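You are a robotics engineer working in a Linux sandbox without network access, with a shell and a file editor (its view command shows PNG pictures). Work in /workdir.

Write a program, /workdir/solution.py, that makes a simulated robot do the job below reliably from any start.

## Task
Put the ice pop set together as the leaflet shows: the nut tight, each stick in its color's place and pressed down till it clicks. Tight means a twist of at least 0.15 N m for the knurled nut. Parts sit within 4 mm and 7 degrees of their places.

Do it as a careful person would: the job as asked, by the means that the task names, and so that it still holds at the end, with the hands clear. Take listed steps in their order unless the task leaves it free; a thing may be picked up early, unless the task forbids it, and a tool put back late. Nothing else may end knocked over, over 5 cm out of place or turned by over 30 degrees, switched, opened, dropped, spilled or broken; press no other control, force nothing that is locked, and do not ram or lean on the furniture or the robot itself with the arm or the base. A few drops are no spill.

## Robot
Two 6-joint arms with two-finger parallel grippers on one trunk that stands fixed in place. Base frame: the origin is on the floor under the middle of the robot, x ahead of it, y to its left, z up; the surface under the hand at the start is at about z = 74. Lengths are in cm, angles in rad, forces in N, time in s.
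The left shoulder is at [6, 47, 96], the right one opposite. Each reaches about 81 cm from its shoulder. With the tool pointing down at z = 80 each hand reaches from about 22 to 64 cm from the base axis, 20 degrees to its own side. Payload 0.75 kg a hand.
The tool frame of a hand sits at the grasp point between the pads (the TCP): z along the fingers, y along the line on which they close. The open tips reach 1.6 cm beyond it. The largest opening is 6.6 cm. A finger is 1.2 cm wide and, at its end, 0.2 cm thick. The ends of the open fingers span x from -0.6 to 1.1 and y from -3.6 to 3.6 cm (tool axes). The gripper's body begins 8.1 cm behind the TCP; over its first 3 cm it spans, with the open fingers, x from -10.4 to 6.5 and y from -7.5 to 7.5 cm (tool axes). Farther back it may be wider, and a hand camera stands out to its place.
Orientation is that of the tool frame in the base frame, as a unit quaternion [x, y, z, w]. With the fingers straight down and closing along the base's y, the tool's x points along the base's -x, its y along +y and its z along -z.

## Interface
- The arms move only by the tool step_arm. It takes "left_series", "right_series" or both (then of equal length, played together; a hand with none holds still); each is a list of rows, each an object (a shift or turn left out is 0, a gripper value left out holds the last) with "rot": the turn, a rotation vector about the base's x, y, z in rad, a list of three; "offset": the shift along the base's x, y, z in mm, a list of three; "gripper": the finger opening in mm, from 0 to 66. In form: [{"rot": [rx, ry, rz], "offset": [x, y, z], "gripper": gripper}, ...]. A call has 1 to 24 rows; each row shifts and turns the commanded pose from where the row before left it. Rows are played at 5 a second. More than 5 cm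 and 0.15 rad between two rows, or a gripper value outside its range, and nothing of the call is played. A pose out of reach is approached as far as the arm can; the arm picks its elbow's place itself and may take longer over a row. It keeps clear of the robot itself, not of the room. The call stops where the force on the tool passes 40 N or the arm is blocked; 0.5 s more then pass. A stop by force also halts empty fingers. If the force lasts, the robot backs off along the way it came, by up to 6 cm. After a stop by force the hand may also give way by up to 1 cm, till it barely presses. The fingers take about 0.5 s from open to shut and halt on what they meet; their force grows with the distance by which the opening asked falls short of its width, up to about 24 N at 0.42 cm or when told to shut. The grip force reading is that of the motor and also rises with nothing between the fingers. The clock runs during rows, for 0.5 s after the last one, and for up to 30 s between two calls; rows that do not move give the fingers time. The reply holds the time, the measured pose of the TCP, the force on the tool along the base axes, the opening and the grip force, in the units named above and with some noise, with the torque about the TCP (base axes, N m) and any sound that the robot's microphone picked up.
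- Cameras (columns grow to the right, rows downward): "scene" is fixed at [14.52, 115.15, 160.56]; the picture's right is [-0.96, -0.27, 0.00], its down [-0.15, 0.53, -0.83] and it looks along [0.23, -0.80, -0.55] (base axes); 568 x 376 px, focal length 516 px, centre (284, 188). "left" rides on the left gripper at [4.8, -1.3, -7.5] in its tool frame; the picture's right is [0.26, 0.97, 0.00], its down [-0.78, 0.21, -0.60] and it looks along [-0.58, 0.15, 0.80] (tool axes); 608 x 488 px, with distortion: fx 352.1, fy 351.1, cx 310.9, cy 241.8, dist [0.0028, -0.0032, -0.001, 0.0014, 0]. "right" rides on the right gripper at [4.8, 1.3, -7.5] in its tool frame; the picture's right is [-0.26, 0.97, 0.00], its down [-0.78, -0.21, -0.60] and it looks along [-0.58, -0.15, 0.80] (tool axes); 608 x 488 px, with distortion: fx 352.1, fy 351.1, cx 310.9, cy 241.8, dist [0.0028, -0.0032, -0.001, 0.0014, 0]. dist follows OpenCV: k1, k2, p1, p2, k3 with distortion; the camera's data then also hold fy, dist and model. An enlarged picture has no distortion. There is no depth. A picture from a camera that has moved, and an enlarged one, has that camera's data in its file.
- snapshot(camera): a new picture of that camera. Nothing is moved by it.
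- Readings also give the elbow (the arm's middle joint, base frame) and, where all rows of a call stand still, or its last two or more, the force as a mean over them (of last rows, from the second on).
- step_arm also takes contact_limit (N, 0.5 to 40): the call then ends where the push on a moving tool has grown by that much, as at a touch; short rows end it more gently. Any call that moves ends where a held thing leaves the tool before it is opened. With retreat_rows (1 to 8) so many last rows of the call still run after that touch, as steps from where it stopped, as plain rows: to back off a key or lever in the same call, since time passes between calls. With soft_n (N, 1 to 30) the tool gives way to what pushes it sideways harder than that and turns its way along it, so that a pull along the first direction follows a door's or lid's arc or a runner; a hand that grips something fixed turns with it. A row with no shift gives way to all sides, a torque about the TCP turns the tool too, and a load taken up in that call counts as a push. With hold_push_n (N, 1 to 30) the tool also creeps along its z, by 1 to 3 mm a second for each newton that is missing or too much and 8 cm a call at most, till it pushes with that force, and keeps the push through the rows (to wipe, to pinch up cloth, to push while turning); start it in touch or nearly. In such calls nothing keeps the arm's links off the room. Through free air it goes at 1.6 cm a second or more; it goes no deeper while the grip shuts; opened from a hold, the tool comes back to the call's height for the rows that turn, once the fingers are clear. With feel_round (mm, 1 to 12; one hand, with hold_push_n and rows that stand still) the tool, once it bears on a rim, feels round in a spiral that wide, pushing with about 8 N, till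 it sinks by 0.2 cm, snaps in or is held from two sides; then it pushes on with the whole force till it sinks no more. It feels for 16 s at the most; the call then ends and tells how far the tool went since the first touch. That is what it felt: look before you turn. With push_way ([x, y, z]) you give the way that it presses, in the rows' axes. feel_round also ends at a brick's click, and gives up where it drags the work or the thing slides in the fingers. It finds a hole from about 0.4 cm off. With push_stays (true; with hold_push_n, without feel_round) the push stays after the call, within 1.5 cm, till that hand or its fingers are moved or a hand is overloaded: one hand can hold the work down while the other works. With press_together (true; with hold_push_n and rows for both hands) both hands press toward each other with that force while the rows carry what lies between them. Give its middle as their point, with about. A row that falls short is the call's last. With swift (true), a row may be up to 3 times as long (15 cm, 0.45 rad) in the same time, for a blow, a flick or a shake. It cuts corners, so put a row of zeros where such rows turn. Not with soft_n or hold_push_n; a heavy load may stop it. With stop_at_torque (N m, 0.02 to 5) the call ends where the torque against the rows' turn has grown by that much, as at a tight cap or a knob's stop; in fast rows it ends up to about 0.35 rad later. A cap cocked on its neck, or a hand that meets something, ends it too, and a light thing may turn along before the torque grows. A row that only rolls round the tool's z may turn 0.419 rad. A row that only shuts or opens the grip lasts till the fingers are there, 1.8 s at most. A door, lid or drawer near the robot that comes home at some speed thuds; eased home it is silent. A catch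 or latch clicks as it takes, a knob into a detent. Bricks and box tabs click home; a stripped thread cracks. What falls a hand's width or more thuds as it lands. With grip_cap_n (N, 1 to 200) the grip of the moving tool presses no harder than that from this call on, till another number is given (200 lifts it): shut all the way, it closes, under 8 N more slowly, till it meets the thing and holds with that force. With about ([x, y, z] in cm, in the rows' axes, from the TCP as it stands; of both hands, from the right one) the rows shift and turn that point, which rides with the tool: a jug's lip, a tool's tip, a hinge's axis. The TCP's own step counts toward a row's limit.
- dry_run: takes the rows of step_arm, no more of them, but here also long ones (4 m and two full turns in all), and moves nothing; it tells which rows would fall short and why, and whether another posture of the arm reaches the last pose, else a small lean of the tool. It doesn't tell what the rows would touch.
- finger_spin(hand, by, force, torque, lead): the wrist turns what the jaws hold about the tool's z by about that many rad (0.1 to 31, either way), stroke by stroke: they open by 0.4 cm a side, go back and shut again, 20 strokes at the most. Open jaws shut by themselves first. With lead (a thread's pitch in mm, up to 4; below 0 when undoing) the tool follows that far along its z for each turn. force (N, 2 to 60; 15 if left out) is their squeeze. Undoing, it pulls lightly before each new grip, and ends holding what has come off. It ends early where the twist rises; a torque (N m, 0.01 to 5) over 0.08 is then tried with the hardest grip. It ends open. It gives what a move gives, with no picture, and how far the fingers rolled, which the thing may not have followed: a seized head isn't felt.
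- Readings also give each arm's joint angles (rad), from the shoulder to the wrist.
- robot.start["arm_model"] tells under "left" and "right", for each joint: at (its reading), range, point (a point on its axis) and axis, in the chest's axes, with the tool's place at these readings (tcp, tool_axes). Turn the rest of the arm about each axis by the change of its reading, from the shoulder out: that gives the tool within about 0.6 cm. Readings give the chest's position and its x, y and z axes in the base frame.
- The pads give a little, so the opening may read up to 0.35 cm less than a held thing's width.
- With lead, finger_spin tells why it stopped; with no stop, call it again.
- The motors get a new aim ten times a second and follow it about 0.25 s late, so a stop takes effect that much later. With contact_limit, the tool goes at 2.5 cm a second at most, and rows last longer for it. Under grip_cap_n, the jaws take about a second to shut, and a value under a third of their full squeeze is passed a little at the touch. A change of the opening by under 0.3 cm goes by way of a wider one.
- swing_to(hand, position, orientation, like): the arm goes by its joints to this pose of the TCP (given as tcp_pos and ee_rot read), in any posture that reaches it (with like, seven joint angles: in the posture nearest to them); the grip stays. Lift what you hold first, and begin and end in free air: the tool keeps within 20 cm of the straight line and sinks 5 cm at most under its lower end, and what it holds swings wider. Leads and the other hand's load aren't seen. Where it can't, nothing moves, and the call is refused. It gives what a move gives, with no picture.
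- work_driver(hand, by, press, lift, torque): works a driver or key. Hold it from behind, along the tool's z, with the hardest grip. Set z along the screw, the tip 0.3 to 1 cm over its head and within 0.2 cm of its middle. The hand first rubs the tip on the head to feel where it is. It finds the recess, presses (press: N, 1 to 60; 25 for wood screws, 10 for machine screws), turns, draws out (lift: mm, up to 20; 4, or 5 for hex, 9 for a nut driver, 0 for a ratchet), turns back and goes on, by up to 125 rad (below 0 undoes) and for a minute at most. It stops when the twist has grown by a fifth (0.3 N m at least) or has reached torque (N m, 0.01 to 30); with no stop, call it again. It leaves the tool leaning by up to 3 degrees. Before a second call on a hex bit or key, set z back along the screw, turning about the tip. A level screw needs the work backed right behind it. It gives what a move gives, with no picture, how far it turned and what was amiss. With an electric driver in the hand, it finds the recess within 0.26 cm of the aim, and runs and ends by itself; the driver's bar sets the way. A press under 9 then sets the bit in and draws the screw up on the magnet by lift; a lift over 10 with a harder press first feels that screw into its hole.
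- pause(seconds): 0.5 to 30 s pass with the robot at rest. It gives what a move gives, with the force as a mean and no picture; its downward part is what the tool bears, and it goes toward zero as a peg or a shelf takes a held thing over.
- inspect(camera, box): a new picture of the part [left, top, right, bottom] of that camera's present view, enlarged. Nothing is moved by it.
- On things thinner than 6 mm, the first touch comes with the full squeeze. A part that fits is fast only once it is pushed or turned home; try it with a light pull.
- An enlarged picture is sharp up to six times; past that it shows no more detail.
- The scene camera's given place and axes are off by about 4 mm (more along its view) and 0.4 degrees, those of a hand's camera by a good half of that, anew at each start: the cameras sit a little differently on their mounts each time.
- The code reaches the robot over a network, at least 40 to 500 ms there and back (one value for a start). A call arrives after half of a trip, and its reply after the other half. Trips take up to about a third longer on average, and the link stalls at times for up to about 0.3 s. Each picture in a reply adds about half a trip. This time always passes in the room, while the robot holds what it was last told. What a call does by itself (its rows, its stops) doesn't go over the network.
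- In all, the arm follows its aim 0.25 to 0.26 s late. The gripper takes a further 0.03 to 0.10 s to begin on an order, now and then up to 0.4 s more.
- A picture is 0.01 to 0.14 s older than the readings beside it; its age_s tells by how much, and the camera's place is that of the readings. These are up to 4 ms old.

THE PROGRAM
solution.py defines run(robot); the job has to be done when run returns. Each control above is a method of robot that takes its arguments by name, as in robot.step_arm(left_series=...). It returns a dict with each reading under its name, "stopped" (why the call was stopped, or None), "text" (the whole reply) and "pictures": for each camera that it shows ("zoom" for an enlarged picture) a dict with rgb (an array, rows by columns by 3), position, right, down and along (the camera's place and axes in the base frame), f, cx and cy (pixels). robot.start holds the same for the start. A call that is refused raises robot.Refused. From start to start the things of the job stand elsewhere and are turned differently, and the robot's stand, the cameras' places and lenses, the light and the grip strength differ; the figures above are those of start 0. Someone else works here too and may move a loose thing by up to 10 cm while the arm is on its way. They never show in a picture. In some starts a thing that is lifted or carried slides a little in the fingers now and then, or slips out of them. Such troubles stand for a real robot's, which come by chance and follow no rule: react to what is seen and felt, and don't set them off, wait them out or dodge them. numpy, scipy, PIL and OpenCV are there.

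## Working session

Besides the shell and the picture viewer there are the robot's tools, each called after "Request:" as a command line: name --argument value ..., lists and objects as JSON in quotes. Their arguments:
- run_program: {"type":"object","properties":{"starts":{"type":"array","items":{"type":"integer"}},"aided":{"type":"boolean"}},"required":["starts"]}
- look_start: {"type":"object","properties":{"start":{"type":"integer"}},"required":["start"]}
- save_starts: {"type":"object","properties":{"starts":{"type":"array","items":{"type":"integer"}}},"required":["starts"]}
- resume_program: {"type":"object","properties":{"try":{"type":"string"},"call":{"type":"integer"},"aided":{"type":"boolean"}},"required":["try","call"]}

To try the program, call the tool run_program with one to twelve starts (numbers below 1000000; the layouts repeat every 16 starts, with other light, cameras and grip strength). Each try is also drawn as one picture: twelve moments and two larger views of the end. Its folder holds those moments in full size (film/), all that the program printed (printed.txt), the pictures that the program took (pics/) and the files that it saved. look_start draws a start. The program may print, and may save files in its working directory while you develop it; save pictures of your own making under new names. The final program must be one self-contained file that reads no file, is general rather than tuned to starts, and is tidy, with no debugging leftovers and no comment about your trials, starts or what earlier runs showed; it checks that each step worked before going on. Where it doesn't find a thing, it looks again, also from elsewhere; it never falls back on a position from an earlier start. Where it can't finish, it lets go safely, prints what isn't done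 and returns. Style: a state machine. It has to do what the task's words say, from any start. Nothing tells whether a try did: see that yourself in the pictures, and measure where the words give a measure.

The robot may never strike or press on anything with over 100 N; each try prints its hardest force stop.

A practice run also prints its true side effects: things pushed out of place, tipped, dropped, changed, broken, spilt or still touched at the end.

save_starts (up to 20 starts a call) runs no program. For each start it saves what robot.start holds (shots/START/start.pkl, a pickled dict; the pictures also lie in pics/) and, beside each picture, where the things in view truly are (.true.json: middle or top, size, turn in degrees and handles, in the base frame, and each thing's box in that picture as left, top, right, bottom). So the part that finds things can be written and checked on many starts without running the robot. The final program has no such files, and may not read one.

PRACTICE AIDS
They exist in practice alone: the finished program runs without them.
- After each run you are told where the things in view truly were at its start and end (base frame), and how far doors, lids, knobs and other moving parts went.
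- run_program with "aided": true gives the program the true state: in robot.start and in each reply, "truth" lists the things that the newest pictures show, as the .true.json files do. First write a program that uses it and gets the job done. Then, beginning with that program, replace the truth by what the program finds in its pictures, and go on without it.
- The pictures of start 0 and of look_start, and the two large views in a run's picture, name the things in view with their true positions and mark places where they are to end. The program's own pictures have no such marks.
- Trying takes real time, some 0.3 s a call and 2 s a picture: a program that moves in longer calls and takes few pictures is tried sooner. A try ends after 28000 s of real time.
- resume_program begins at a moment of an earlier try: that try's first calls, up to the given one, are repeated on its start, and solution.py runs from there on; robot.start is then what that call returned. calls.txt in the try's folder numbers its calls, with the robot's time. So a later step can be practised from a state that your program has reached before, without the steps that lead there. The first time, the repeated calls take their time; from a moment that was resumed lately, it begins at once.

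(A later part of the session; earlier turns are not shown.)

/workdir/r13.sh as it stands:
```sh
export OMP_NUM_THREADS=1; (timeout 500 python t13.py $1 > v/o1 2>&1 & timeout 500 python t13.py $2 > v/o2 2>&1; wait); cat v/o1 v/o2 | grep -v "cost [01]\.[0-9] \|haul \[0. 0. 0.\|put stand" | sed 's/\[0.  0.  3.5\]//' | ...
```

```bash
cd /workdir && cat src/l_hands.py src/e_arm.py
```

```text
# ---------------------------------------------------------------- handling things

EMPTY = .1
# Where a part is tried on its pins, one after the other: shifts along x and y, and a turn.
PECKS = [(0, 0, 0)] * 2 + [(*(rot(EZ * 2.4 * k) @ EX)[:2] * (.07 + .01 * k), (k % 3 - 1) * .04 * k * DEG) for k in range(13)]
# How a load may have moved in the fingers, a little or a lot: turns about and shifts along the tool's axes.
SLIDES = [step * size for step in np.diag([.1, .12, .1, .5, .1, .5]) for size in (-4, -3, -2, -1, 1, 2, 3, 4)]
SWINGS = [np.array([0, angle, 0, x, 0, z]) for angle in np.linspace(-1.6, 1.6, 15) for x in (-1, 0, 1) for z in (-1, 0, 1, 2)]


def parking(arm):
    return around_shoulder(arm, .55, 32, 28, 0., -.2)


class Hands:
    """Carries out what the planner has chosen, and checks each move by sight and touch."""

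    def __init__(self, rig, room):
        self.rig, self.room = rig, room

    @staticmethod
    def bulk(arm):
        """Points on the hand and on its load, in the tool frame."""
        points = hand_points(WIDEST)[0]
        return np.vstack([points, apply(arm.in_hand, arm.held.shape.cloud)]) if arm.held else points

    def raised(self, arm, T, floor):
        """A pose with the hand and its load above a level; it is drawn toward the shoulder if it has to be."""
        inward = arm.link.shoulder + unit((T[:3, 3] - arm.link.shoulder) * [1, 1, 0]) * 40 - T[:3, 3]
        upright = unit(np.cross(T[:3, 2], -EZ)) * tilt_of(T)
        for pull, right in sorted(itertools.product(np.linspace(0, 1, 11), repeat=2), key=lambda s: s[0] + 2 * s[1]):
            goal = moved(T, np.r_[upright * right, inward * [pull, pull, 0]])
            goal = shift(z=max(floor - apply(goal, self.bulk(arm))[:, 2].min(), 0)) @ goal
            if arm.reaches(goal):
                break
        return goal

    def climb(self, arm, low, floor):
        """The way from a pose up above a level; a load that could roll off is taken well in from the table's edge."""
        high = self.raised(arm, low, floor)
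        if arm.held and arm.held.shape.radius < 10:
            inland = shift(x=max(self.room.front + INLAND - apply(high @ arm.in_hand, arm.held.shape.middle)[0], 0)) @ high
            for share in (0, .35, .7, 1):
                corner = moved(low, delta(low, high) * share)
                way = [moved(corner, delta(corner, inland) * t) for t in np.linspace(0, 1, 8)]
                points = np.vstack([apply(T, self.bulk(arm)) for T in way[1:]])
                if arm.reaches(*way, slack=LEAST_SLACK) and self.room.distances(points, self.room.but(arm.held)).min() > 1.5:
                    return [corner, inland]
        return [high]

    def travel(self, arm, goal, opening=None):
        """Goes to a pose over the top of the things on the way."""
        start = arm.tool
        line = np.linspace(start[:2, 3], goal[:2, 3], 20)
        floor = 2.5 + max([TABLE + 9] + [apply(thing.pose, thing.shape.cloud)[:, 2].max() for thing in self.room.but(arm.held)
                                         if norm(line - thing.middle[:2], axis=1).min() < 22])
        for extra in range(0, 10, 2):
            up, down = (self.climb(arm, T, floor + extra) for T in (start, goal))
            postures = arm.path(arm.solve(up[-1]), arm.solve(down[-1]), 5.)
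            if min(apply(arm.link.forward(q), self.bulk(arm))[:, 2].min() for q in postures) > floor - 1:
                break
        if not arm.aim_known:
            arm.move(*up)
            arm.find_aim()
            up = up[-1:]
        arm.bias = np.zeros(6)
        arm.move(*up, *down[::-1], goal, pace=3. if arm.held else 4.5, opening=opening)

    def park(self, arm):
        if norm(arm.tool[:3, 3] - parking(arm)[:3, 3]) > 4:
            self.travel(arm, parking(arm), None if arm.held else WIDEST)

    def make_room(self, arm, point):
        """Parks the other arm if it is anywhere near the way to a point."""
        other = self.rig.right if arm is self.rig.left else self.rig.left
        if norm(np.linspace(arm.tool[:2, 3], point[:2], 9) - other.tool[:2, 3], axis=1).min() < 36:
            self.park(other)

    def locate(self, thing, views, reach=.8, free=RESTING, turns=(), riders=()):
        """Corrects the place of a thing that rests where it was seen before; it may have turned by one of these angles."""
        others, riders = self.room.but(thing, *riders), [(rider, inv(thing.pose) @ rider.pose) for rider in riders]
        for angle in (0, *turns):
            seen = fit(thing.at(thing.pose @ turn(EZ * angle)), views, reach, free, others, riders=riders)
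            NOTE('locate', thing.name, thing.colour, seen.score, seen.in_view, delta(thing.pose, seen.pose) / [DEG, DEG, DEG, 1, 1, 1], keep=[seen]) if angle == 0 or seen.score > .55 else 0 #DEBUG
            if (seen.score > .55 and seen.in_view > 15) if angle else (seen.score > min(.45, .1 * seen.in_view - .2)):
                thing.pose = seen.pose
                return
        raise Trouble(f'the {thing.name} is not where it was')

    def check_boards(self, view):
        """Sees that the boards in view are still where they were found; each of them is doubted but once."""
        for board in self.room.things:
            if board.shape in (MOLD_BOARD, STICK_BOARD) and board.score > .5 and norm(board.middle - view.tool[:3, 3]) < 30:
                seen = fit(board, [view], .5, RESTING, self.room.but(board))
                if seen.in_view > 40 and seen.score < .28:
                    board.score = seen.score
                    raise Trouble(f'the {board.name} is not where it was')

    def inspect_load(self, arm, reach=.8):
        """Finds how the load sits in the fingers, also if it has slid or turned; gives the view that showed it."""
        view, thing = arm.look(), arm.held
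        if arm.opening < EMPTY:
            raise Trouble(f'the {thing.name} has slipped out of the fingers')
        loose = np.r_[np.array([.2, .2, .2] if thing.shape is NUT else [4, 12, 4]) * DEG, .4, .2, .4]

        def slid(step):
            T = view.tool @ between_pads(moved(np.eye(4), step)) @ arm.in_hand
            return fit(thing.at(T), [view], reach, loose, axes=view.tool[:3, :3])

        seen = slid(np.zeros(6))
        NOTE('load at first', seen.score) if seen.score < .5 else 0 #DEBUG
        for steps, doubtful, in_view in ((SLIDES, .5, 0), (SWINGS, .42, 6)):
            if seen.score < doubtful:
                better = [guess for guess in map(slid, steps) if guess.score > seen.score + .1 and guess.in_view > in_view]
                seen = max(better, key=lambda guess: guess.score, default=seen)
        NOTE('load', thing.name, seen.score, seen.in_view, delta(arm.in_hand, inv(view.tool) @ seen.pose) / [DEG, DEG, DEG, 1, 1, 1], arm.opening, keep=[seen]) #DEBUG
        if seen.score < .25:
            raise Trouble(f'the {thing.name} is not in the fingers as it should be')
        arm.in_hand, thing.pose = inv(view.tool) @ seen.pose, seen.pose
        return view

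    def close_on(self, arm, thing, grasp, way):
        """Goes in from the standoff and shuts the fingers."""
        goal = thing.pose @ grasp.tool
        arm.move(pose(None, way * .46) @ goal, pace=2.)
        arm.settle(pose(None, way * .46) @ goal, tolerance=.15)
        for short in (0, .35):
            arm.move(pose(None, unit(way) * short) @ goal, pace=1.)
            arm.settle(pose(None, unit(way) * short) @ goal, tolerance=.15, tries=2)
            excess = arm.grip(0) - grasp.width
            NOTE('grip', thing.name, grasp.part, grasp.width, arm.opening, delta(goal, arm.tool) / [DEG, DEG, DEG, 1, 1, 1]) #DEBUG
            if arm.opening > EMPTY and abs(excess) < .62:
                break
            arm.grip(grasp.opening)
            if short or excess < 0:
                raise Trouble(f'the fingers missed the {thing.name}')
        arm.held, arm.in_hand, arm.taken_from = thing, inv(arm.tool) @ thing.pose, thing.pose
        arm.in_hand[1, 3] = inv(grasp.tool)[1, 3]

    def seize(self, choice):
        arm, thing, grasp = choice.arm, choice.thing, choice.grasp
        NOTE('seize', thing.name, thing.colour, thing.middle, arm.side, grasp.part, grasp.width, 'tilt', tilt_of(thing.pose @ grasp.tool) / DEG, 'then', tilt_of((choice.place[0] if len(choice.place) == 2 else choice.place) @ grasp.tool) / DEG, 'cost', choice.cost, choice.way_out) #DEBUG
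        self.make_room(arm, thing.middle)
        self.travel(arm, pose(None, choice.way_in) @ thing.pose @ grasp.tool, grasp.opening)
        view = arm.look()
        self.check_boards(view)
        self.locate(thing, [view])
        self.close_on(arm, thing, grasp, choice.way_in)

    def pick(self, choice):
        self.seize(choice)
        choice.arm.move(pose(None, choice.way_out) @ choice.arm.tool, pace=1.5)
        self.inspect_load(choice.arm)

    @staticmethod
    def holding_at(arm, place, height):
        """The tool's pose that has the load at a height over a place."""
        return shift(z=height) @ place @ inv(arm.in_hand)

    @staticmethod
    def offset(arm, place):
        return (arm.tool @ arm.in_hand - place)[:3, 3]

    def lower(self, arm, place, height, tolerance, point=(0, 0, 0)):
        """Brings the load to a height over its place, with one of its points as exact as asked."""
        goal = self.holding_at(arm, place, height)
        arm.move(goal, pace=1.5)
        arm.settle(goal, apply(arm.in_hand, point), tolerance)

    def sink(self, arm, place, *heights):
        """Lowers the load gently through these heights over its place; tells whether it met nothing on the way."""
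        for height in heights:
            arm.move(self.holding_at(arm, place, height), pace=.6)
            NOTE('sink', arm.held.name, height, self.offset(arm, place)) #DEBUG
            if self.offset(arm, place)[2] > height + .9:
                return False
        return True

    def poise(self, arm, place, clear, peck):
        """Brings the load to a clear height over its place, on its way down; gives the step that trims what it is off."""
        x, y, yaw = peck
        start = place @ level(x, y, clear, yaw)
        self.lower(arm, start, .55, .07)
        arm.move(self.holding_at(arm, start, 0), pace=.3)
        NOTE('peck', x, y, self.offset(arm, place) @ arm.tool[:3, :3]) #DEBUG
        return -.7 * self.offset(arm, start)

    def put_on_pins(self, arm, sight, clear, stages):
        """Lowers the load onto pins from a clear height; if it lands on top, it is tried again a little to the side.

        sight(view) tells the load's place. A stage is a height to aim for and one that the load has to pass.
        """
        hover = arm.tool
        for peck in PECKS:
            place = sight(self.inspect_load(arm, .5))
            trim, height = self.poise(arm, place, clear, peck), clear
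            for aim, mark in stages:
                arm.nudge([trim] + [EZ * (aim - height) / 4] * 4)
                NOTE('  down', aim, self.offset(arm, place) @ arm.tool[:3, :3], self.offset(arm, place)[2], arm.read('ft_force')) #DEBUG
                trim, height = 0 * trim, aim
                if self.offset(arm, place)[2] > mark:
                    break
            else:
                return place
            arm.move(shift(z=1.5) @ arm.tool, hover, pace=1.)
        raise Trouble(f'the {arm.held.name} does not go on')

    def press_home(self, arm, lead_in, force):
        """Takes these steps, then presses the load ever harder, up to a force; tells whether it snapped in."""
        for steps in [lead_in + [arm.downward * .25] * 3] + [[arm.downward * .3]] * 7:
            arm.nudge(steps)
            NOTE('press', self.rig.snapped, delta(arm.held.DBG, arm.tool @ arm.in_hand) / [DEG, DEG, DEG, 1, 1, 1], arm.read('ft_force')) #DEBUG
            if self.rig.snapped or arm.push > force:
                break
        arm.ease_off()
        return self.rig.snapped

    def let_go(self, arm, spare=1.2):
        """Opens the fingers and draws them back along their length."""
        if arm.held:
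            arm.held.pose, arm.held = arm.tool @ arm.in_hand, None
        arm.grip(min(arm.opening + spare, WIDEST))
        backs = [arm.tool @ shift(z=-back) for back in (STANDOFF, 3., 1.5)]
        arm.move(*[T for T in backs if arm.reaches(T, slack=0)][:1], pace=2.)

    def put_down(self, arm, place):
        thing = arm.held
        self.make_room(arm, place[:3, 3])
        self.travel(arm, self.holding_at(arm, place, 3.5))
        self.check_boards(self.inspect_load(arm, .5))
        self.lower(arm, place, 2., .2)
        if not self.sink(arm, place, .9, -.15):
            self.room.bare &= ~self.room.footprint([thing.at(place)])
            raise Trouble(f'the {thing.name} does not come down to the table')
        self.let_go(arm, 2.)
        thing.pose = place
        self.find_again(arm, thing)

    def drag(self, choice):
        arm, thing = choice.arm, choice.thing
        way = (choice.place - thing.pose)[:3, 3]
        self.seize(choice)
        arm.move(pose(None, way + EZ * .3) @ arm.tool, pace=1.)
        self.let_go(arm, 2.)
        thing.pose = choice.place
        self.find_again(arm, thing)

    def lay_down(self, arm):
        """Lowers the load where it is, till it bears on something, and lets it go."""
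        drop = apply(arm.tool, self.bulk(arm))[:, 2].min() - TABLE
        self.rig.play({arm: [{'offset': [0, 0, -drop / 2]}] * 20}, may_stop=True, contact_limit=12)
        arm.lose_aim()
        self.let_go(arm)

    def find_again(self, arm, thing):
        """Looks from several sides how a thing has come to lie."""
        views = [arm.look()] + self.look_around(arm, thing.middle, 2)
        seen = fit(thing, views, 1.6, FREE, self.room.but(thing))
        NOTE('again', thing.name, seen.score, delta(thing.pose, seen.pose) / [DEG, DEG, DEG, 1, 1, 1], keep=[seen]) #DEBUG
        if seen.score < .45 or not can_rest(seen, self.room.but(thing)):
            raise Trouble(f'the {thing.name} did not stay where it was put')
        thing.pose = righted(seen.pose) if thing.shape in (NUT, STAND) else seen.pose

    def look_around(self, arm, point, count, height=18.):
        """Views of a point from different sides."""
        bearing, views = heading(point - arm.link.shoulder), []
        for spin in np.linspace(-1, 1, count) * (.3 + .45 * count) * (1 if arm.q[5] > 0 else -1):
            for lean in (0, .3, .6):
                T = downward(point * [1, 1, 0] + EZ * (TABLE + height), bearing + spin, lean, bearing)
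                T = pose(None, -rot(EZ * (bearing + spin)) @ EX * .45 * (T[2, 3] - point[2]) - rot(EZ * bearing) @ EX * lean * 12) @ T
                if arm.reaches(T) and self.room.hand_gap([T], WIDEST, self.room.but(arm.held)) > 1:
                    self.travel(arm, T, None if arm.held else WIDEST)
                    views.append(arm.look())
                    break
        return views

    def hold_out(self, arm, place):
        """Holds the load at a place in the air; tells whether it still sits in the fingers about as it did."""
        self.make_room(arm, place[:3, 3])
        self.travel(arm, self.holding_at(arm, place, 0))
        self.inspect_load(arm, .5)
        return norm(delta(place, arm.held.pose)[:3]) < 20 * DEG

    def pass_over(self, taking):
        """The left hand takes the right hand's stick by its handle."""
        left, right = self.rig.arms
        stick = right.held
        self.travel(left, stick.pose @ taking.tool @ shift(z=-STANDOFF - 1), taking.opening)
        seen = fit(stick, [left.look()], 1.2, freedom(3, 3, .4, .4))
        NOTE('meet', seen.score, delta(stick.pose, seen.pose) / [DEG, DEG, DEG, 1, 1, 1], keep=[seen]) #DEBUG
        if seen.score < .35:
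            raise Trouble('the left hand does not see the stick')
        stick.pose = seen.pose
        self.close_on(left, stick, taking, stick.pose[:3, 2] * STANDOFF)
        left.taken_from = right.taken_from
        self.let_go(right, 2.)
        self.inspect_load(left)


# ---------------------------------------------------------------- moving the arms

FRICTION_BAND = np.array([2.5, 16., 6.5, 2.5, 3.5, 3.]) / 1000
WIDEST, LEAST_SLACK = 6.6, .015
SHOULDER, ELBOW = 1, 2


class Trouble(Exception):
    """A step did not work; the state machine decides what to do about it."""


class Arm:
    """Moves one arm in true poses: it allows for the joints' offsets, their sag and their friction."""

    def __init__(self, rig, side):
        self.rig, self.side = rig, side
        self.nominal, self.link = Linkage(rig.reply, side), Linkage(rig.reply, side)
        self.errors, self.gray = np.zeros(18), np.array([.05, -.13])
        self.held = self.in_hand = self.taken_from = None
        self.lose_aim()

    def adopt(self, errors):
        """Takes on six joint offsets, the camera's turn and shift on its mount, and those of the arm's foot."""
        self.errors = errors
        self.link.foot, self.link.shoulder = rot(errors[12:15]), self.nominal.shoulder + errors[15:]

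    def read(self, name):
        return self.rig.reply[f'{self.side}_{name}']

    @property
    def motors(self):
        return np.array(self.read('joint angles'))[JOINTS] * self.link.signs

    @property
    def q(self):
        return self.motors + self.errors[:6]

    @property
    def tool(self):
        return self.link.forward(self.q)

    @property
    def opening(self):
        return self.read('gripper_width')

    def sag(self, q):
        T, axes, points = self.link.chain(q)

        def lever(joint, start, end):
            return axes[joint] @ np.cross(end - start, -EZ)

        upper, fore = lever(1, points[1], points[2]), lever(1, points[2], points[3])
        hand = [lever(j, points[3], T[:3, 3]) for j in range(6)]
        return np.array([0, .7 * upper + .33 * fore + .15 * hand[1], .22 * fore,
                         .36 * hand[3], .36 * hand[4], 0]) / 1000

    def solve(self, T):
        q = self.link.inverse(T)
        if self.link.slack(q) < -.05:
            raise Trouble(f'the {self.side} arm cannot reach that pose')
        return q

    def reaches(self, *poses, slack=.08):
        return all(self.link.slack(self.link.inverse(T)) > slack for T in poses)

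    def path(self, start, goal, pace):
        """Postures from one to another, eased at both ends; the TCP goes straight and a load stays level if it can."""
        A, B = self.link.forward(start), self.link.forward(goal)

        def by_joints(t):
            return start + (goal - start) * t

        def straight(t, levelling=0.):
            R = self.link.forward(by_joints(t))[:3, :3]
            up = R @ (A[2, :3] * (1 - t) + B[2, :3] * t)
            R = rot(unit(np.cross(up, EZ)) * angle_between(up, EZ) * levelling) @ R
            return self.link.inverse(pose(R, A[:3, 3] * (1 - t) + B[:3, 3] * t))

        probes = np.linspace(0, 1, 13)
        for at in (functools.partial(straight, levelling=1.), straight, by_joints):
            if all(self.link.slack(at(t)) > -.02 and np.abs(at(t) - by_joints(t)).max() < .9 for t in probes):
                break
        poses = [self.link.forward(at(t)) for t in probes]
        steps = np.array([delta(a, b) for a, b in zip(poses, poses[1:])])
        size = len(steps) * max(norm(steps[:, 3:], axis=1).max() / pace, norm(steps[:, :3], axis=1).max() / .135)
        speeds = np.ones(int(size) + 1) if size < 1.5 else np.r_[.4, np.ones(int(size) + 1), .4]
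        return [at(t) for t in np.cumsum(speeds) / speeds.sum()]

    def rows(self, postures):
        """The rows that lead through these true postures."""
        rows, before = [], self.q
        for q in postures:
            self.way = np.where(np.abs(q - before) > .0012, np.sign(q - before), self.way)
            before = np.where(np.abs(q - before) > .0012, q, before)
            rows += self.rows_to(q - self.errors[:6] - self.sag(q) + self.way * FRICTION_BAND + self.bias)
        return rows

    def rows_to(self, command):
        aim = self.nominal.forward(command)
        step = delta(self.aim, aim)
        self.aim = aim
        count = int(max(norm(step[:3]) / .149, norm(step[3:]) / 4.95)) + 1
        return [{'rot': (step[:3] / count).tolist(), 'offset': (step[3:] * 10 / count).tolist()}
                for _ in range(count)]

    def lose_aim(self):
        self.aim, self.aim_known = self.nominal.forward(self.motors - self.sag(self.motors)), False
        self.way, self.bias = np.zeros(6), np.zeros(6)

    def find_aim(self):
        """Gives the arm an absolute aim again after a call that has left it unknown; in free air only."""
        self.lose_aim()
        v = rotvec(self.aim)
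        self.rig.call('swing_to', hand=self.side, position=self.aim[:3, 3].tolist(),
                      orientation=np.r_[unit(v) * np.sin(norm(v) / 2), np.cos(norm(v) / 2)].tolist(),
                      like=list(self.read('joint angles')))
        self.aim_known = True

    def route(self, poses, pace):
        postures = [self.q]
        for T in poses:
            postures += self.path(postures[-1], self.solve(T), pace)
        return postures[1:]

    def move(self, *poses, pace=4., opening=None, **options):
        rows = self.rows(self.route(poses, pace)) + [{}]
        if opening is not None:
            rows[len(rows) // 2]['gripper'] = opening * 10
        return self.rig.play({self: rows}, **options)

    def settle(self, goal, point=(0, 0, 0), tolerance=.08, tries=4):
        """Trims the pose in free air till a point of the tool is in place; one stiff joint rests if it can."""
        target = apply(goal, point)
        for attempt in range(tries + 1):
            T, axes, pivots = self.link.chain(self.q)
            spot = apply(T, point)
            error = np.r_[delta(T, goal)[:3], target - spot]
            if attempt == tries or (norm(error[3:] * [1, 1, .6]) < tolerance and norm(error[:3]) < 1.5 * DEG):
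                NOTE('settle off', error[3:]) if norm(error[3:]) > .35 else 0 #DEBUG
                return
            pushed = -unit(error[3:]) @ self.read('ft_force') > 20
            if norm(error[3:]) > (.4 if pushed else 1.3 if attempt else 3.):
                raise Trouble(f'the {self.side} hand is held back')
            jacobian = np.c_[axes, np.cross(axes, spot - pivots)].T
            stretched = self.q[ELBOW] - self.link.crook < .55
            for lever, idle in ((3., ELBOW if stretched else SHOULDER), (10., None)):
                weight = np.repeat([lever, 1.], 3)
                weighted = jacobian * weight[:, None] * (np.arange(6) != idle)
                step = np.linalg.solve(weighted.T @ weighted + np.eye(6) * (.08 * lever) ** 2, weighted.T @ (error * weight))
                if norm((jacobian @ step - error)[:3]) < 1. * DEG:
                    break
            way = np.where(np.abs(step) > .001, np.sign(step), self.way)
            command = self.nominal.inverse(self.aim) + step + .8 * (way - self.way) * FRICTION_BAND
            self.bias = command - (self.motors + step - self.sag(self.q) + way * FRICTION_BAND)
            self.way = way
            self.rig.play({self: self.rows_to(command) + [{}]})

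    def nudge(self, steps):
        """Shifts the aim by these steps; against something fixed this sets the push."""
        self.aim = pose(None, np.sum(steps, axis=0)) @ self.aim
        self.rig.play({self: [{'offset': (step * 10).tolist()} for step in steps]})

    def bear_down(self, force):
        """Lowers the aim till the hand presses with this force."""
        self.move(pose(None, self.downward * .5) @ self.tool, pace=.4)
        for _ in range(6):
            if self.push > force:
                break
            self.nudge([self.downward * .3])

    def ease_off(self):
        self.move(self.tool)

    @property
    def push(self):
        return self.read('ft_force')[2]

    @property
    def downward(self):
        """The shift of the aim that gives a push straight down; the soft joints would let the hand creep outward."""
        return -EZ - .25 * unit((self.tool[:3, 3] - self.link.shoulder) * [1, 1, 0])

    def roll(self, angle, sinking=0., **options):
        """Turns the last joint while the aim sinks, and tells whether it got all the way."""
        count = int(abs(angle) / .4) + 1
        rows = [{'rot': (self.aim[:3, 2] * angle / count).tolist()}] * count
        for third in (2, 1) if sinking else ():
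            rows.insert(count * third // 3, {'offset': [0, 0, -sinking * 5]})
        self.aim = shift(z=-sinking) @ self.aim @ turn(EZ * angle)
        return not self.rig.play({self: rows}, may_stop=True, **options)['stopped']

    @property
    def twist(self):
        """The torque with which the load resists a roll forward."""
        return -np.dot(self.read('moment'), self.tool[:3, 2])

    def grip(self, opening, **options):
        self.rig.play({self: [{'gripper': opening * 10}]}, **options)
        return self.opening

    def look(self):
        return View(self.rig.call('snapshot', camera=self.side)['pictures'][self.side], self)


class Rig:
    """The robot with both arms, and its newest readings."""

    def __init__(self, robot):
        self.robot, self.reply, self.snapped = robot, dict(robot.start), False
        self.left, self.right = Arm(self, 'left'), Arm(self, 'right')
        self.arms = (self.left, self.right)

    def call(self, name, **arguments):
        reply = getattr(self.robot, name)(**arguments)
        self.reply.update(reply)
        self.snapped |= any(line.startswith('heard') and 'snap' in line for line in reply['text'].splitlines())
        return reply

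    def play(self, rows, may_stop=False, **options):
        count = max(map(len, rows.values()))
        for first in range(0, count, 24):
            series = {f'{arm.side}_series': (r + [{}] * (count - len(r)))[first:first + 24] for arm, r in rows.items()}
            reply = self.call('step_arm', **series, **options)
            for arm in self.arms:
                if reply['stopped'] or f'{arm.side} hand out of reach' in reply['text']:
                    arm.lose_aim()
            if reply['stopped']:
                if may_stop:
                    break
                raise Trouble(reply['stopped'])
        return reply
```

```bash
cd /workdir && cat src/k_grasp.py src/c_parts.py; cat exp/main.py
```

```text
# ---------------------------------------------------------------- choosing grasps and places

STANDOFF, LEVEL_TILT = 5., 100 * DEG
EASY_SPAN, LIFTING_SPAN, INLAND = 38., 65., 18.
Grasp = collections.namedtuple('Grasp', 'tool width opening cost part')
Choice = collections.namedtuple('Choice', 'cost thing arm grasp way_in way_out place')
NO_CHOICE = Choice(np.inf, *[None] * 6)


def between_pads(T):
    """This motion about the spot where the pads hold a thing, in the tool frame."""
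    return shift(z=1) @ T @ shift(z=-1)


def pinches(part, centre, closing, approach, angles, depth, width, cost=0., spare=(2.2, 1.)):
    """Grasps in a thing's frame: the tips pass the centre by depth, and the approach swings about the closing line."""
    for angle, sign in itertools.product(angles, (1, -1)):
        y, z = sign * closing, rot(closing * angle * DEG) @ approach
        tool = pose(np.c_[np.cross(y, z), y, z], centre + z * (depth - FINGER_TIP))
        for k, extra in enumerate(spare):
            yield Grasp(tool, width, min(width + extra, WIDEST), cost + .3 * k, part)


@functools.cache
def grasps_of(shape):
    def swing(least, most, step=15):
        return sorted({sign * angle for angle in range(least, most + 1, step) for sign in (1, -1)})

    around = [rot(EZ * angle * DEG) @ EX for angle in range(0, 180, 15)]
    if shape is STAND:
        sets = [pinches('post', EZ * 5.5, y, -EZ, swing(30, 60), 1.5, 1.6, spare=[3.]) for y in around]
    elif shape is FRAME:
        sets = [pinches('middle', EZ * .25, EY, -EZ, swing(0, 40, 10), depth, 4.4, cost, [1.6])
                for depth, cost in ((1.1, 0), (.6, .5), (.12, 1))]
        sets += [pinches('tab', (x, 0, 1.6), EX, -EZ, swing(0, 60), .8, .44, 2.5) for x in (-10.97, 10.97)]
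    elif shape is NUT:
        sets = [pinches('top', EZ, y, -EZ, [0], .55, 2.3) for y in around]
        sets += [pinches('side', EZ * z, y, -EZ, swing(15, 60), depth, 2.3, cost) for y in around
                 for z, depth, cost in ((1., .5, 0), (1.2, .3, 1.5))]
        sets += [pinches('side', EZ * .7, y, -EZ, swing(120, 150), .5, 2.3, 1.) for y in around]
    elif shape is MOLD:
        sets = [pinches('neck', EZ * z, y, -EZ, angles, 1., width, cost) for y, width, cost in ((EY, 2.5, 0), (EX, 4.5, .4))
                for z, angles in ((7.85, swing(0, 20, 10)), (8.1, swing(30, 60, 10)))]
        sets += [pinches('body', EZ * 4., y, -EZ, swing(75, 135), .7, width, 1.) for y, width in ((EY, 2.3), (EX, 4.3))]
    else:
        sets = [pinches('blade', EZ * z, y, EZ, swing(0, 135), depth, width, (1.1 - depth) + (-3.2 - z) / 3)
                for y, width in ((EY, .3), (EX, 1.06)) for z in (-3.2, -4.3) for depth in (1.1, .6)]
        sets += [pinches('handle', EZ * 2.6, y, -EZ, swing(0, 135), depth, width, (1.5 - depth) / 2 + cost)
                 for y, width, cost in ((EY, 1.16, 0), (EX, 1.94, .2)) for depth in (1.5, .8, .4)]
        sets += [pinches('cap', side * EX + EZ * .17, EY, -side * EX, swing(0, 45), .9, 3.2, .8) for side in (1, -1)]
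        sets += [pinches('rim', side * axis * edge + EZ * z, EZ, -side * axis, swing(0, 60), depth, width, cost, [2.])
                 for axis, edge, z, depth, width, cost in ((EX, 1.8, -.06, .4, .83, .8), (EY, 1.35, .1, .25, .35, 2.))
                 for side in (1, -1)]

    def fits(grasp):
        points, wanted = hand_points(round(grasp.width + .3, 1))
        return (shape.distance(apply(grasp.tool, points), hollow=shape is FRAME) - wanted / 3).min() > -.02

    return [grasp for grasp in itertools.chain(*sets) if fits(grasp)]


@functools.cache
def skew_grasps_of(shape):
    """Grasps that meet a thing a little askew, for where it cannot be taken squarely."""
    skews = np.array(list(itertools.product((-20, -10, 0, 10, 20), (-5, 0, 5), (-15, 0, 15)))) * DEG
    turns = [(between_pads(turn(skew)), 6 * norm(skew[::2])) for skew in skews]
    return [grasp._replace(tool=grasp.tool @ T, cost=grasp.cost + cost)
            for grasp in grasps_of(shape) if grasp.opening > grasp.width + 1.5 or shape is NUT for T, cost in turns]


@functools.cache
def grasps_by(shape, part):
    return [grasp for grasp in grasps_of(shape) if grasp.part == part]


def tugs():
    """Grasps by any of the stand's posts; they do for dragging it."""
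    return [grasp for x in (0, -POST_X, POST_X) for angle in np.arange(24) * np.pi / 12
            for grasp in pinches('post', (x, 0, 5.5), rot(EZ * angle) @ EX, -EZ, range(30, 71, 10), 1.5, 1.6, abs(x) / 4, [3.])]


def grasp_in(arm):
    """How the hand holds its load now."""
    return Grasp(inv(arm.in_hand), arm.opening, min(arm.opening + 1.2, WIDEST), 0, None)


def rests_of(shape):
    """The ways to leave a thing on the table with its middle over the origin, and their costs."""
    ways = {MOLD: [(0, 0, 0), (84, 90, 5), (83, 0, 5)], NUT: [(0, 0, 0)] + [(90, roll, 5) for roll in range(0, 180, 15)],
            STICK: [(105, 90, 0), (115, 0, 0), (77, 90, .7), (68, 0, .7)]}.get(shape, [(0, 0, 0)])
    for (tilt, roll, cost), flip in itertools.product(ways, (0, 180)):
        if tilt or not flip:
            T = resting(shape, tilt, roll + flip, 0)
            yield shift(z=TABLE - apply(T, shape.point)[:, 2].min()) @ T, cost


def both_ways(T):
    return T, T @ turn(EZ * np.pi)


def tilt_of(T):
    return angle_between(T[:3, 2], -EZ)


def effort(arm, T, steepest=72 * DEG):
    """What a tool pose costs an arm: least with the fingers down and every joint well within its range."""
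    q = arm.link.inverse(T) if tilt_of(T) < steepest else None
    slack = arm.link.slack(q)
    if slack <= LEAST_SLACK:
        return np.inf
    return (.8 * tilt_of(T) ** 2 + .02 * q[5] ** 2 + .1 * q[3] ** 2
            + 10 * max(.3 - slack, 0) ** 2 + 600 * max(.08 - slack, 0) ** 2)


def approach(T, way):
    """Poses along the way in to a grasp, from the last to the first."""
    return [pose(None, step) @ T for step in (way * 0, way * .2, way * .5, way, way + EZ * 4)]


def span(arm, points):
    return norm((points - arm.link.shoulder)[..., :2], axis=-1)


class Planner:
    """Chooses how to take a thing so that the next step can be done with that grasp."""

    def __init__(self, rig, room):
        self.rig, self.room = rig, room

    def take(self, thing, arms, grasps, sequel, limit=9., ignored=()):
        """The cheapest of these grasps; sequel(arm, grasp, limit) gives the cost and the place of what follows it."""
        others, best = self.room.but(thing, *ignored), NO_CHOICE
        ranked = [(grasp.cost + effort(arm, thing.pose @ grasp.tool), arm, grasp) for arm in arms for grasp in grasps
                  if thing.pose[2, :3] @ grasp.tool[:3, 2] < 0 and span(arm, thing.pose[:3, 3]) < 85]
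        ways = self.ways_out(thing, others)
        for cost, arm, grasp in sorted(ranked, key=lambda entry: entry[0]):
            if cost >= limit:
                break
            T = thing.pose @ grasp.tool
            danger, way_in = self.way_in(thing, arm, grasp, others)
            cost += danger
            for way_cost, way_out in ways:
                if cost + way_cost >= limit:
                    break
                poses = [pose(None, way_out * t) @ T for t in (.3, .6, 1)]
                if arm.reaches(poses[-1], slack=LEAST_SLACK) and risk(self.room.hand_gap(poses, grasp.width, others)) < danger + 1:
                    extra, place = sequel(arm, grasp, limit - cost - way_cost)
                    if cost + way_cost + extra < limit:
                        limit = cost + way_cost + extra
                        best = Choice(limit, thing, arm, grasp, way_in, way_out, place)
                    break
        return best

    def way_in(self, thing, arm, grasp, others):
        """The risk of a grasp and where the hand comes from: along its fingers, or more from above."""
        T, best = thing.pose @ grasp.tool, (np.inf, None)
        least = risk(self.room.hand_gap([T], grasp.opening, others))
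        for steep in (0., .5, 1.):
            way = unit(EZ * steep - T[:3, 2] * (1 - steep)) * STANDOFF
            if least + steep / 2 < best[0] and arm.reaches(pose(None, way) @ T, slack=LEAST_SLACK):
                points, wanted = swept(approach(T, way), grasp.opening)
                if (thing.shape.distance(apply(inv(thing.pose), points), thing.shape is FRAME) - wanted / 2).min() > 0:
                    cost = steep / 2 + risk(self.room.hand_gap(approach(T, way), grasp.opening, others))
                    best = min(best, (cost, way), key=lambda entry: entry[0])
        return best

    def ways_out(self, thing, others):
        """Shifts that free a thing so that it can then rise, the safest first."""
        cloud = apply(thing.pose, thing.shape.cloud)
        rise = 6.5 if thing.shape is STICK and thing.pose[2, 2] > .8 else 3.5
        ways = [(0., EZ * rise)] + [(cost, rot(EZ * angle) @ [out, 0, up]) for angle in np.arange(12) * np.pi / 6
                                    for cost, out, up in ((.3, 1.5, rise), (.5, 3.5, 2.5), (.8, 6., .8))]
        rated = []
        for cost, way in ways:
            path = [way * t for t in (.25, .5, .75, 1)] + [way + EZ * z for z in (1., 2, 3, 4.5, 6, 8)]
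            gap = self.room.distances(np.vstack([cloud + step for step in path]), others).min()
            rated.append((cost + 4 * min(max(.1 - gap, 0), .6), way))
        return sorted(rated, key=lambda entry: entry[0])

    def haul(self, thing, arm, farthest):
        """The shift along the table that brings a heavy thing this near to the shoulder and meets the least."""
        if span(arm, thing.middle) < farthest:
            return np.zeros(3)
        cloud, others = apply(thing.pose, thing.shape.cloud), self.room.but(thing)
        ways = [rot(EZ * angle) @ EX * length for angle in np.arange(24) * np.pi / 12 for length in np.arange(1., 25)]

        def cost(way):
            passed = np.vstack([cloud + way * t for t in (.5, 1)])
            return (.1 * norm(way) + 9 * (not self.room.look_up(self.room.bare, cloud + way).all()) + sum(
                max(.3 - self.room.distances(passed, [other]).min(), 0) * other.shape.radius / 6 for other in others))
        return min((way for way in ways if farthest - 1.1 < span(arm, thing.middle + way) < farthest), key=cost, default=np.zeros(3))

    def along(self, thing, way):
        """A sequel: the thing is dragged by this shift."""
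        def sequel(arm, grasp, limit):
            place = pose(None, way) @ thing.pose
            poses = [pose(None, way * t) @ thing.pose @ grasp.tool for t in (.33, .67, 1)]
            return effort(arm, poses[-1]) + risk(self.room.hand_gap(poses, grasp.opening, self.room.but(thing))), place
        return sequel

    def into(self, thing, places, rise):
        """A sequel: the thing is lowered into one of these places from that height."""
        def sequel(arm, grasp, limit):
            best = (np.inf, None)
            for place in itertools.chain(*map(both_ways, places)):
                T = place @ grasp.tool
                cost = 2 * effort(arm, T, 55 * DEG)
                if cost < min(limit, best[0]) and arm.reaches(shift(z=rise) @ T):
                    cost += risk(self.room.hand_gap([T, shift(z=2) @ T], grasp.width + 1, self.room.but(thing)))
                    best = min(best, (cost, place), key=lambda entry: entry[0])
            return best
        return sequel

    def next_effort(self, thing, place):
        """What it will cost to take a thing from this place in the way that its step needs."""
        arm = self.rig.right if thing.shape is STICK else self.rig.left
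        grasps = [grasp for grasp in grasps_of(thing.shape) if grasp.cost in (0, .4)
                  and (grasp.part == 'blade' if thing.shape is STICK else tilt_of(grasp.tool) < 46 * DEG)]
        return min(effort(arm, place @ grasp.tool) + risk(self.room.hand_gap([place @ grasp.tool], grasp.opening, self.room.but(thing)))
                   for grasp in sorted(grasps, key=lambda grasp: place[2, :3] @ grasp.tool[:3, 2])[:4])

    def onto_table(self, thing, shunned=None):
        """A sequel: the thing is put down on a free spot that is handy for its next step and away from some points."""
        shape, room = thing.shape, self.room.elbow_room(thing)
        spots = self.room.cells[::3, ::3][room[::3, ::3] > shape.half[:2].min() + .5]
        spots = np.c_[spots, np.zeros(len(spots))]
        reach = span(self.rig.right if shape is STICK else self.rig.left, spots)
        if shape is STAND:
            wishes = ((reach - EASY_SPAN) / 5) ** 2
        else:
            wishes = (np.maximum(np.abs(reach - 43) - 9, 0) / 3) ** 2 + .01 * norm((spots - thing.middle)[:, :2], axis=1)
        if shunned is not None:
            wishes[spatial.cKDTree(shunned[:, :2]).query(spots[:, :2])[0] < shape.radius + 3] = np.inf
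        options = []
        for (rest, cost), yaw in itertools.product(rests_of(shape), np.arange(24) * np.pi / 12):
            T = turn(EZ * yaw) @ rest
            outline = apply(T, np.vstack([np.vstack(shape.corners)[::3], shape.cloud[::2]]))
            spare = self.room.look_up(room, spots[:, None] + outline).min(1)
            from_edge = spots[:, 0] + outline[:, 0].min() - self.room.front
            tight = .12 * np.maximum(5 - spare, 0) ** 2 + .02 * np.maximum(11 - from_edge, 0) ** 2
            options.append((T, np.where(spare > 1, cost + wishes + tight, np.inf)))

        def sequel(arm, grasp, limit):
            ranked, best = [], (np.inf, None)
            for T, costs in options:
                tool = T @ grasp.tool
                if tilt_of(tool) < 72 * DEG:
                    stretch = norm(spots + apply(tool, -EZ * arm.link.hand) - arm.link.shoulder, axis=1)
                    costs = np.where(stretch < arm.link.upper + arm.link.fore - 2.5, costs, np.inf)
                    ranked += [(costs[k], pose(None, spots[k]) @ T) for k in np.argsort(costs)[:30:6] if costs[k] < limit]
            for cost, place in sorted(ranked, key=lambda entry: entry[0]):
                T = place @ grasp.tool
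                if cost >= limit:
                    break
                cost += effort(arm, T)
                if cost < limit and arm.reaches(shift(z=3) @ T, T @ shift(z=-STANDOFF)):
                    poses = [T, shift(z=3) @ T, shift(z=7) @ T, T @ shift(z=-STANDOFF)]
                    cost += risk(self.room.hand_gap(poses, grasp.opening, self.room.but(thing)))
                    cost += self.next_effort(thing, place) if cost < limit and shape is not STAND else 0
                    if cost < limit:
                        limit, best = cost, (cost, place)
            return best
        return sequel

    def hand_over(self, arm, grasp, limit):
        """A sequel: where in the air the right hand holds a stick for the left to take it by the handle."""
        best, left = (np.inf, None), self.rig.left
        takings = [(cost, taking) for cost, taking in takings_beside(grasp) if cost < limit]
        for (near, taking), bearing, slope, roll in itertools.product(
                takings, (70, 100, 130, 160), (25, 50, 75, 100), range(0, 360, 30)):
            for height in (15, 21):
                place = pose(rot(EZ * bearing * DEG) @ rot(EY * slope * DEG) @ rot(EZ * roll * DEG),
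                             (self.room.front + INLAND, -2, TABLE + height))
                given, taken = place @ grasp.tool, place @ taking.tool
                if given[1, 2] < -.1 or taken[1, 2] > .1:
                    break
                cost = near + (effort(arm, given, LEVEL_TILT) + effort(left, taken, LEVEL_TILT)) / 3 + (height - 15) / 30
                if cost < limit and arm.reaches(given @ shift(z=-STANDOFF)) and left.reaches(taken @ shift(z=-7)):
                    poses = [T @ shift(z=-back) for T in (given, taken) for back in (0, 6)]
                    if self.room.hand_gap(poses, taking.opening, self.room.but(arm.held)) > 1:
                        limit, best = cost, (cost, (place, taking))
        return best


def takings_beside(grasp):
    """The two ways to take a stick by its handle, each with the risk of meeting the hand that holds it."""
    giver, wanted = hand_points(round(grasp.width + 2, 1))
    taker, wants = hand_points(round(BY_HANDLE.opening, 1))
    for flip in both_ways(np.eye(4)):
        apart = spatial.distance.cdist(apply(grasp.tool, giver), apply(flip @ BY_HANDLE.tool, taker))
        yield risk((apart - wanted[:, None] - wants).min() - .8), BY_HANDLE._replace(tool=flip @ BY_HANDLE.tool)


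BY_TOP = next(pinches('top', EZ, EY, -EZ, [0], .55, 2.3, spare=[1.2]))
BY_HANDLE = next(pinches('handle', EZ * 2.6, EY, -EZ, [0], 1.5, 1.16))


POST_X, POST_TOP, PIN_TOP, STUD_TOP = 8.8, 7.1, 8., 8.7
FRAME_THICK, FLANGE_Z, MOLD_TOP, NUT_TOP = .5, 5.9, 8.75, 1.68
HANDLE_END, BLADE_END = 4.15, -5.38
SLOTS = [(x, y) for y in (3.6, -3.6) for x in (-6.6, 0., 6.6)]

STAND = Shape([slab(11.5, 6.2, 1.6, 0, .9)]
              + [[disc(1.05, .9, x), disc(.8, 1.5, x)] for x in (-POST_X, 0, POST_X)]
              + [[disc(.8, 1.3, x), disc(.8, POST_TOP, x)] for x in (-POST_X, 0, POST_X)]
              + [[disc(r, z, x, n=12) for r, z in ((.3, POST_TOP), (.3, top - .2), (.16, top))]
                 for x, top in ((-POST_X, PIN_TOP), (0, STUD_TOP), (POST_X, PIN_TOP))], spacing=.4)
FRAME = Shape([slab(11.24, 5.82, 1.25, 0, FRAME_THICK)]
              + [slab(.25, 1.67, .1, FRAME_THICK, 2.5, x) for x in (-10.95, 10.95)],
              [(0, ring(2.36, 1.36, .8, FRAME_THICK, x, y), True) for x, y in SLOTS]
              + [(0, disc(.37, FRAME_THICK, x, n=12), True) for x in (-POST_X, 0, POST_X)], spacing=.4)
MOLD = Shape([[ring(1.8, .72, .55, 0), ring(1.95, .95, .72, .35), ring(2.29, 1.31, .8, FLANGE_Z)],
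              slab(2.66, 1.66, 1., FLANGE_Z, 6.2), slab(2.31, 1.31, .82, 6.2, MOLD_TOP)],
             [(2, ring(1.98, .98, .59, MOLD_TOP), False)])
STICK = Shape([slab(2.58, 1.58, .94, 0, .35), tongue(.97, .55, .68, .35, HANDLE_END),
               slab(1.88, .88, .55, -.48, 0), tongue(.52, .15, .48, -.48, BLADE_END)], spacing=.25)
NUT = Shape([[disc(.77, 0), disc(1.18, .27), disc(1.155, NUT_TOP)]], spacing=.2)
STUD = Shape([[disc(r, z, n=12) for r, z in ((.29, -.4), (.29, .95), (.2, 1.1))]], spacing=.1)
MOLD_BOARD = Shape([slab(12.2, 13.5, 1., 0, .5), slab(11.1, 5.9, 1., .5, 3., 0, -7.1)],
                   [(1, ring(2.3, 1.25, .75, 3., x, y), False) for x in (-7.2, 0, 7.2) for y in (-4.05, -10.05)],
                   spacing=.6)
STICK_BOARD = Shape([slab(11., 9., 1., 0, .5), slab(10.5, 5., .8, 5.5, 6.5, 0, 3.4)]
                    + [slab(.3, 4.8, .2, .5, 5.5, x, 3.4) for x in (-9.6, 9.6)],
                    [(1, ring(.65, .25, .05, 6.5, x, y, 1), False) for x in (-7.2, 0, 7.2) for y in (.4, 6.4)],
                    spacing=.6)
NAMES = {STAND: 'stand', FRAME: 'frame', MOLD: 'mold', STICK: 'stick', NUT: 'nut', STUD: 'stud',
         MOLD_BOARD: 'mold board', STICK_BOARD: 'stick board'}


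import os, traceback
REC=None; KEPT=[]; POINTS={}; COUNT=[0]
def NOTE(*a,keep=None):
    REC.note(*[x for x in a if x is not None])
    if keep: KEPT.append((len(REC.log)-1,a[0],[(t.name,t.pose.copy(),t.colour) for t in keep]))
def CHECKPOINT(J,state):
    COUNT[0]+=1
    NOTE('STATE',state.name,'clock',float(J.rig.reply['clock']),'cpu',time.process_time(),'MB',__import__('resource').getrusage(0).ru_maxrss>>10)
    if J.room:
        POINTS[len(REC.log)-1]=dict(state=state.name,start={k:v for k,v in J.rig.reply.items() if k!='pictures'},errors=[a.errors for a in J.rig.arms],gray=[a.gray for a in J.rig.arms],
            things=[(t.name,t.pose.copy(),t.colour) for t in J.room.things],room={k:v for k,v in J.room.__dict__.items() if k not in('things','dbg')},done=[t in J.done for t in J.room.things])
        pickle.dump((POINTS,KEPT),open('points.pkl','wb'))
    if COUNT[0]>LIMIT or state.name==STOP: raise SystemError('limit')
def run(robot):
    global REC
    REC=Rec(robot); state=State.CALIBRATE; P=None
    if robot.start['clock']>1:
        P=pickle.load(open(f'/workdir/runs/{RESUME[0]}/points.pkl','rb'))[0][RESUME[1]]
        REC.start={**P['start'],**robot.start,'arm_model':P['start']['arm_model']}
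    J=Job(REC)
    if P:
        SH={'stand':STAND,'frame':FRAME,'mold':MOLD,'stick':STICK,'nut':NUT,'mold board':MOLD_BOARD,'stick board':STICK_BOARD}
        for a,e,g in zip(J.rig.arms,P['errors'],P['gray']): a.adopt(e); a.gray=g; a.find_aim()
        R=J.room=Room.__new__(Room); R.__dict__.update(P['room']); R.things=[Thing(SH[n],T,c) for n,T,c in P['things']]
        J.planner,J.hands,J.done,state=Planner(J.rig,R),Hands(J.rig,R),{t for t,d in zip(R.things,P.get('done',[])) if d},State[P['state']]
    try: J.run(state); print('lacks',J.lacks()); NOTE('END',J.lacks())
    except SystemError: print('stopped by the harness')
    except Exception: print(traceback.format_exc()[-700:]); NOTE(traceback.format_exc())
    finally: REC.save(); pickle.dump((POINTS,KEPT),open('points.pkl','wb'))
```

```bash
cd /workdir && sh r13.sh "0 1 2 3 4 5 6 7" "8 9 10 11 12 13 14 15" | cut -c1-170 | head -120
```

```text
start 0
  1s seize stand [52.7  3.8 78.5] left post 1.6 tilt 30.1 then 30.0 cost 2.8 
  5s seize nut [ 38.6 -17.8  74.8] right side 2.3 tilt 15.0 then 15.0 cost 4.6 
  19s seize stick purple [69.1 -7.5 76.1] right rim 0.8 tilt 52.8 then 57.2 cost 4.6 
  21s seize stick blue [ 70.9 -29.1  76.7] right rim 0.8 tilt 50.9 then 50.1 cost 12.9 
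   ok
start 1
  7s seize stick blue [ 59.6 -10.3  76.7] right rim 0.8 tilt 30.4 then 28.9 cost 3.2 
  8s haul [0. 4. 0.] 68.3
  14s seize nut [ 38.9 -34.4  74.7] right top 2.3 tilt 0.0 then 0.0 cost 3.6 
   ok
start 2
  11s seize nut [ 62.8 -10.6  74.7] right side 2.3 tilt 24.8 then 24.8 cost 22.6 
   ok
start 3
  11s seize mold [44.4 10.6 75.6] left body 4.3 tilt 5.5 then 9.0 cost 7.2 
  12s seize stand [50.4  1.6 78.4] left post 1.6 tilt 30.1 then 30.0 cost 3.2 
  22s seize mold [44.  63.5 75.5] left body 4.3 tilt 36.0 then 36.0 cost 7.6 
  22s seize mold [47.  62.  75.5] left neck 4.5 tilt 44.0 then 40.0 cost 2.2 
   ok
start 4
  0s haul [-1.5  2.6  0. ] 67.1
  27s seize nut [ 76.3 -30.4  74.7] right side 2.3 tilt 41.1 then 41.1 cost 16.9 
  42s seize stick blue [ 43.7 -28.2  76.2] right rim 0.8 tilt 30.6 then 40.0 cost 6.6 
   ok
start 5
  5s haul [-5.2  3.   0. ] 69.6
   ok
start 6
  0s haul [-0.5  0.9  0. ] 66.0
  8s seize nut [ 29.6 -31.2  74.8] right top 2.3 tilt 0.0 then 0.0 cost 2.2 
  27s seize stick purple [ 58.5 -24.3  75.8] right blade 1.1 tilt 17.4 then 40.0 cost 3.8 
  36s seize stick pink [ 51.5 -21.5  80.4] right handle 1.2 tilt 29.5 then 38.0 cost 2.5 [1.3 0.7 6.5]
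   ok
start 7
  9s seize mold [26.9 27.6 75.2] left body 4.3 tilt 11.1 then 6.0 cost 7.9 
  10s seize mold [39.5 12.5 75.5] left neck 4.5 tilt 44.0 then 40.0 cost 2.1 
   ok
start 8
  6s seize stick pink [61.  -1.6 76.7] right handle 1.2 tilt 26.1 then 41.0 cost 6.4 
  7s seize stand [52.2  5.1 78.5] left post 1.6 tilt 30.0 then 30.0 cost 2.1 
  19s seize mold [41.  50.5 75.3] left body 4.3 tilt 7.8 then 6.0 cost 7.0 
  20s seize mold [54.5 54.5 75.5] left neck 4.5 tilt 44.0 then 40.0 cost 2.7 
  36s seize stick purple [ 45.  -41.1  75.8] right rim 0.8 tilt 32.8 then 42.3 cost 3.2 
  36s seize stick purple [ 67.9 -20.9  76.6] right rim 0.8 tilt 64.0 then 40.0 cost 7.4 
   ok
start 9
  2s seize stick pink [ 40.7 -13.6  75.8] right blade 1.1 tilt 2.2 then 0.0 cost 2.0 
  5s seize stand [51.2 -6.6 78.5] left post 1.6 tilt 45.1 then 45.0 cost 2.1 
  5s haul [-3.5  3.5  0. ] 70.0
  8s seize nut [ 61.9 -18.8  74.8] right side 2.3 tilt 15.0 then 15.0 cost 5.5 
  11s seize mold [61.8  8.4 78.2] left neck 2.5 tilt 39.8 then 40.0 cost 2.1 
  15s seize mold [39.2 42.4 75.5] left body 4.3 tilt 6.5 then 6.0 cost 7.4 
  16s seize mold [54.5 45.5 75.5] left neck 4.5 tilt 44.0 then 40.0 cost 3.5 
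  33s seize stick blue [ 65.3 -15.1  76.6] right rim 0.8 tilt 29.5 then 42.3 cost 3.5 
   ok
start 10
  4s seize nut [ 40.8 -42.5  74.7] right top 2.3 tilt 0.0 then 0.0 cost 5.0 [3.5 0.  2.5]
  7s seize mold [60.2  1.  78.3] left neck 4.5 tilt 50.1 then 50.0 cost 4.0 
  27s seize stick blue [ 35.6 -41.8  75.3] right rim 0.8 tilt 43.9 then 42.3 cost 4.1 
   ok
start 11
  17s seize stick purple [ 61.5 -12.3  76.7] right rim 0.8 tilt 29.3 then 42.3 cost 2.1 
  19s seize stick pink [28.3 10.8 76.7] right blade 0.3 tilt 40.5 then 50.0 cost 4.3 
  20s seize stick blue [40.6 -8.9 75.7] right handle 1.9 tilt 3.0 then 55.0 cost 4.8 
      HANDS NEAR 2.3
   ok
start 12
  0s seize stand [55.7 14.4 78.5] left post 1.6 tilt 30.1 then 30.0 cost 5.7 
  12s seize mold [44.5 61.1 75.5] left body 4.3 tilt 6.0 then 6.0 cost 7.1 
  12s seize mold [45.5 21.5 75.5] left neck 4.5 tilt 44.0 then 40.0 cost 2.3 
  29s seize stick blue [ 67.5 -10.8  76.6] right blade 0.3 tilt 34.8 then 75.0 cost 6.2 
  34s seize stick purple [ 51.  -23.1  80.3] right handle 1.2 tilt 34.3 then 38.0 cost 3.8 [-1.3 -0.7  6.5]
   ok
start 13
   ok
start 14
  2s seize stand [57.8  0.4 78.5] left post 1.6 tilt 44.9 then 45.0 cost 3.5 
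  2s haul [-3.5  3.5  0. ] 69.8
  4s seize nut [ 74.5 -26.8  74.7] right side 2.3 tilt 45.0 then 45.0 cost 7.2 
  7s seize mold [73.8 26.9 78.3] left neck 4.5 tilt 39.8 then 40.0 cost 3.3 
  18s seize stick pink [ 50.  -31.4  76.3] right rim 0.8 tilt 48.7 then 42.3 cost 4.3 [-0.7  1.3  3.5]
  19s seize stick purple [ 66.5 -13.5  76.6] right rim 0.8 tilt 30.3 then 57.2 cost 6.4 
   ok
start 15
  2s haul [-5.8  1.6  0. ] 69.7
  5s seize nut [ 40.8 -16.   74.8] right side 2.3 tilt 15.0 then 15.0 cost 2.5 
  8s seize mold [ 34.7 -14.2  78.3] left neck 4.5 tilt 29.9 then 30.0 cost 2.4 
  10s seize mold [ 57.5 -19.7  78.3] right neck 2.5 tilt 10.3 then 10.0 cost 2.1 
   ok
```

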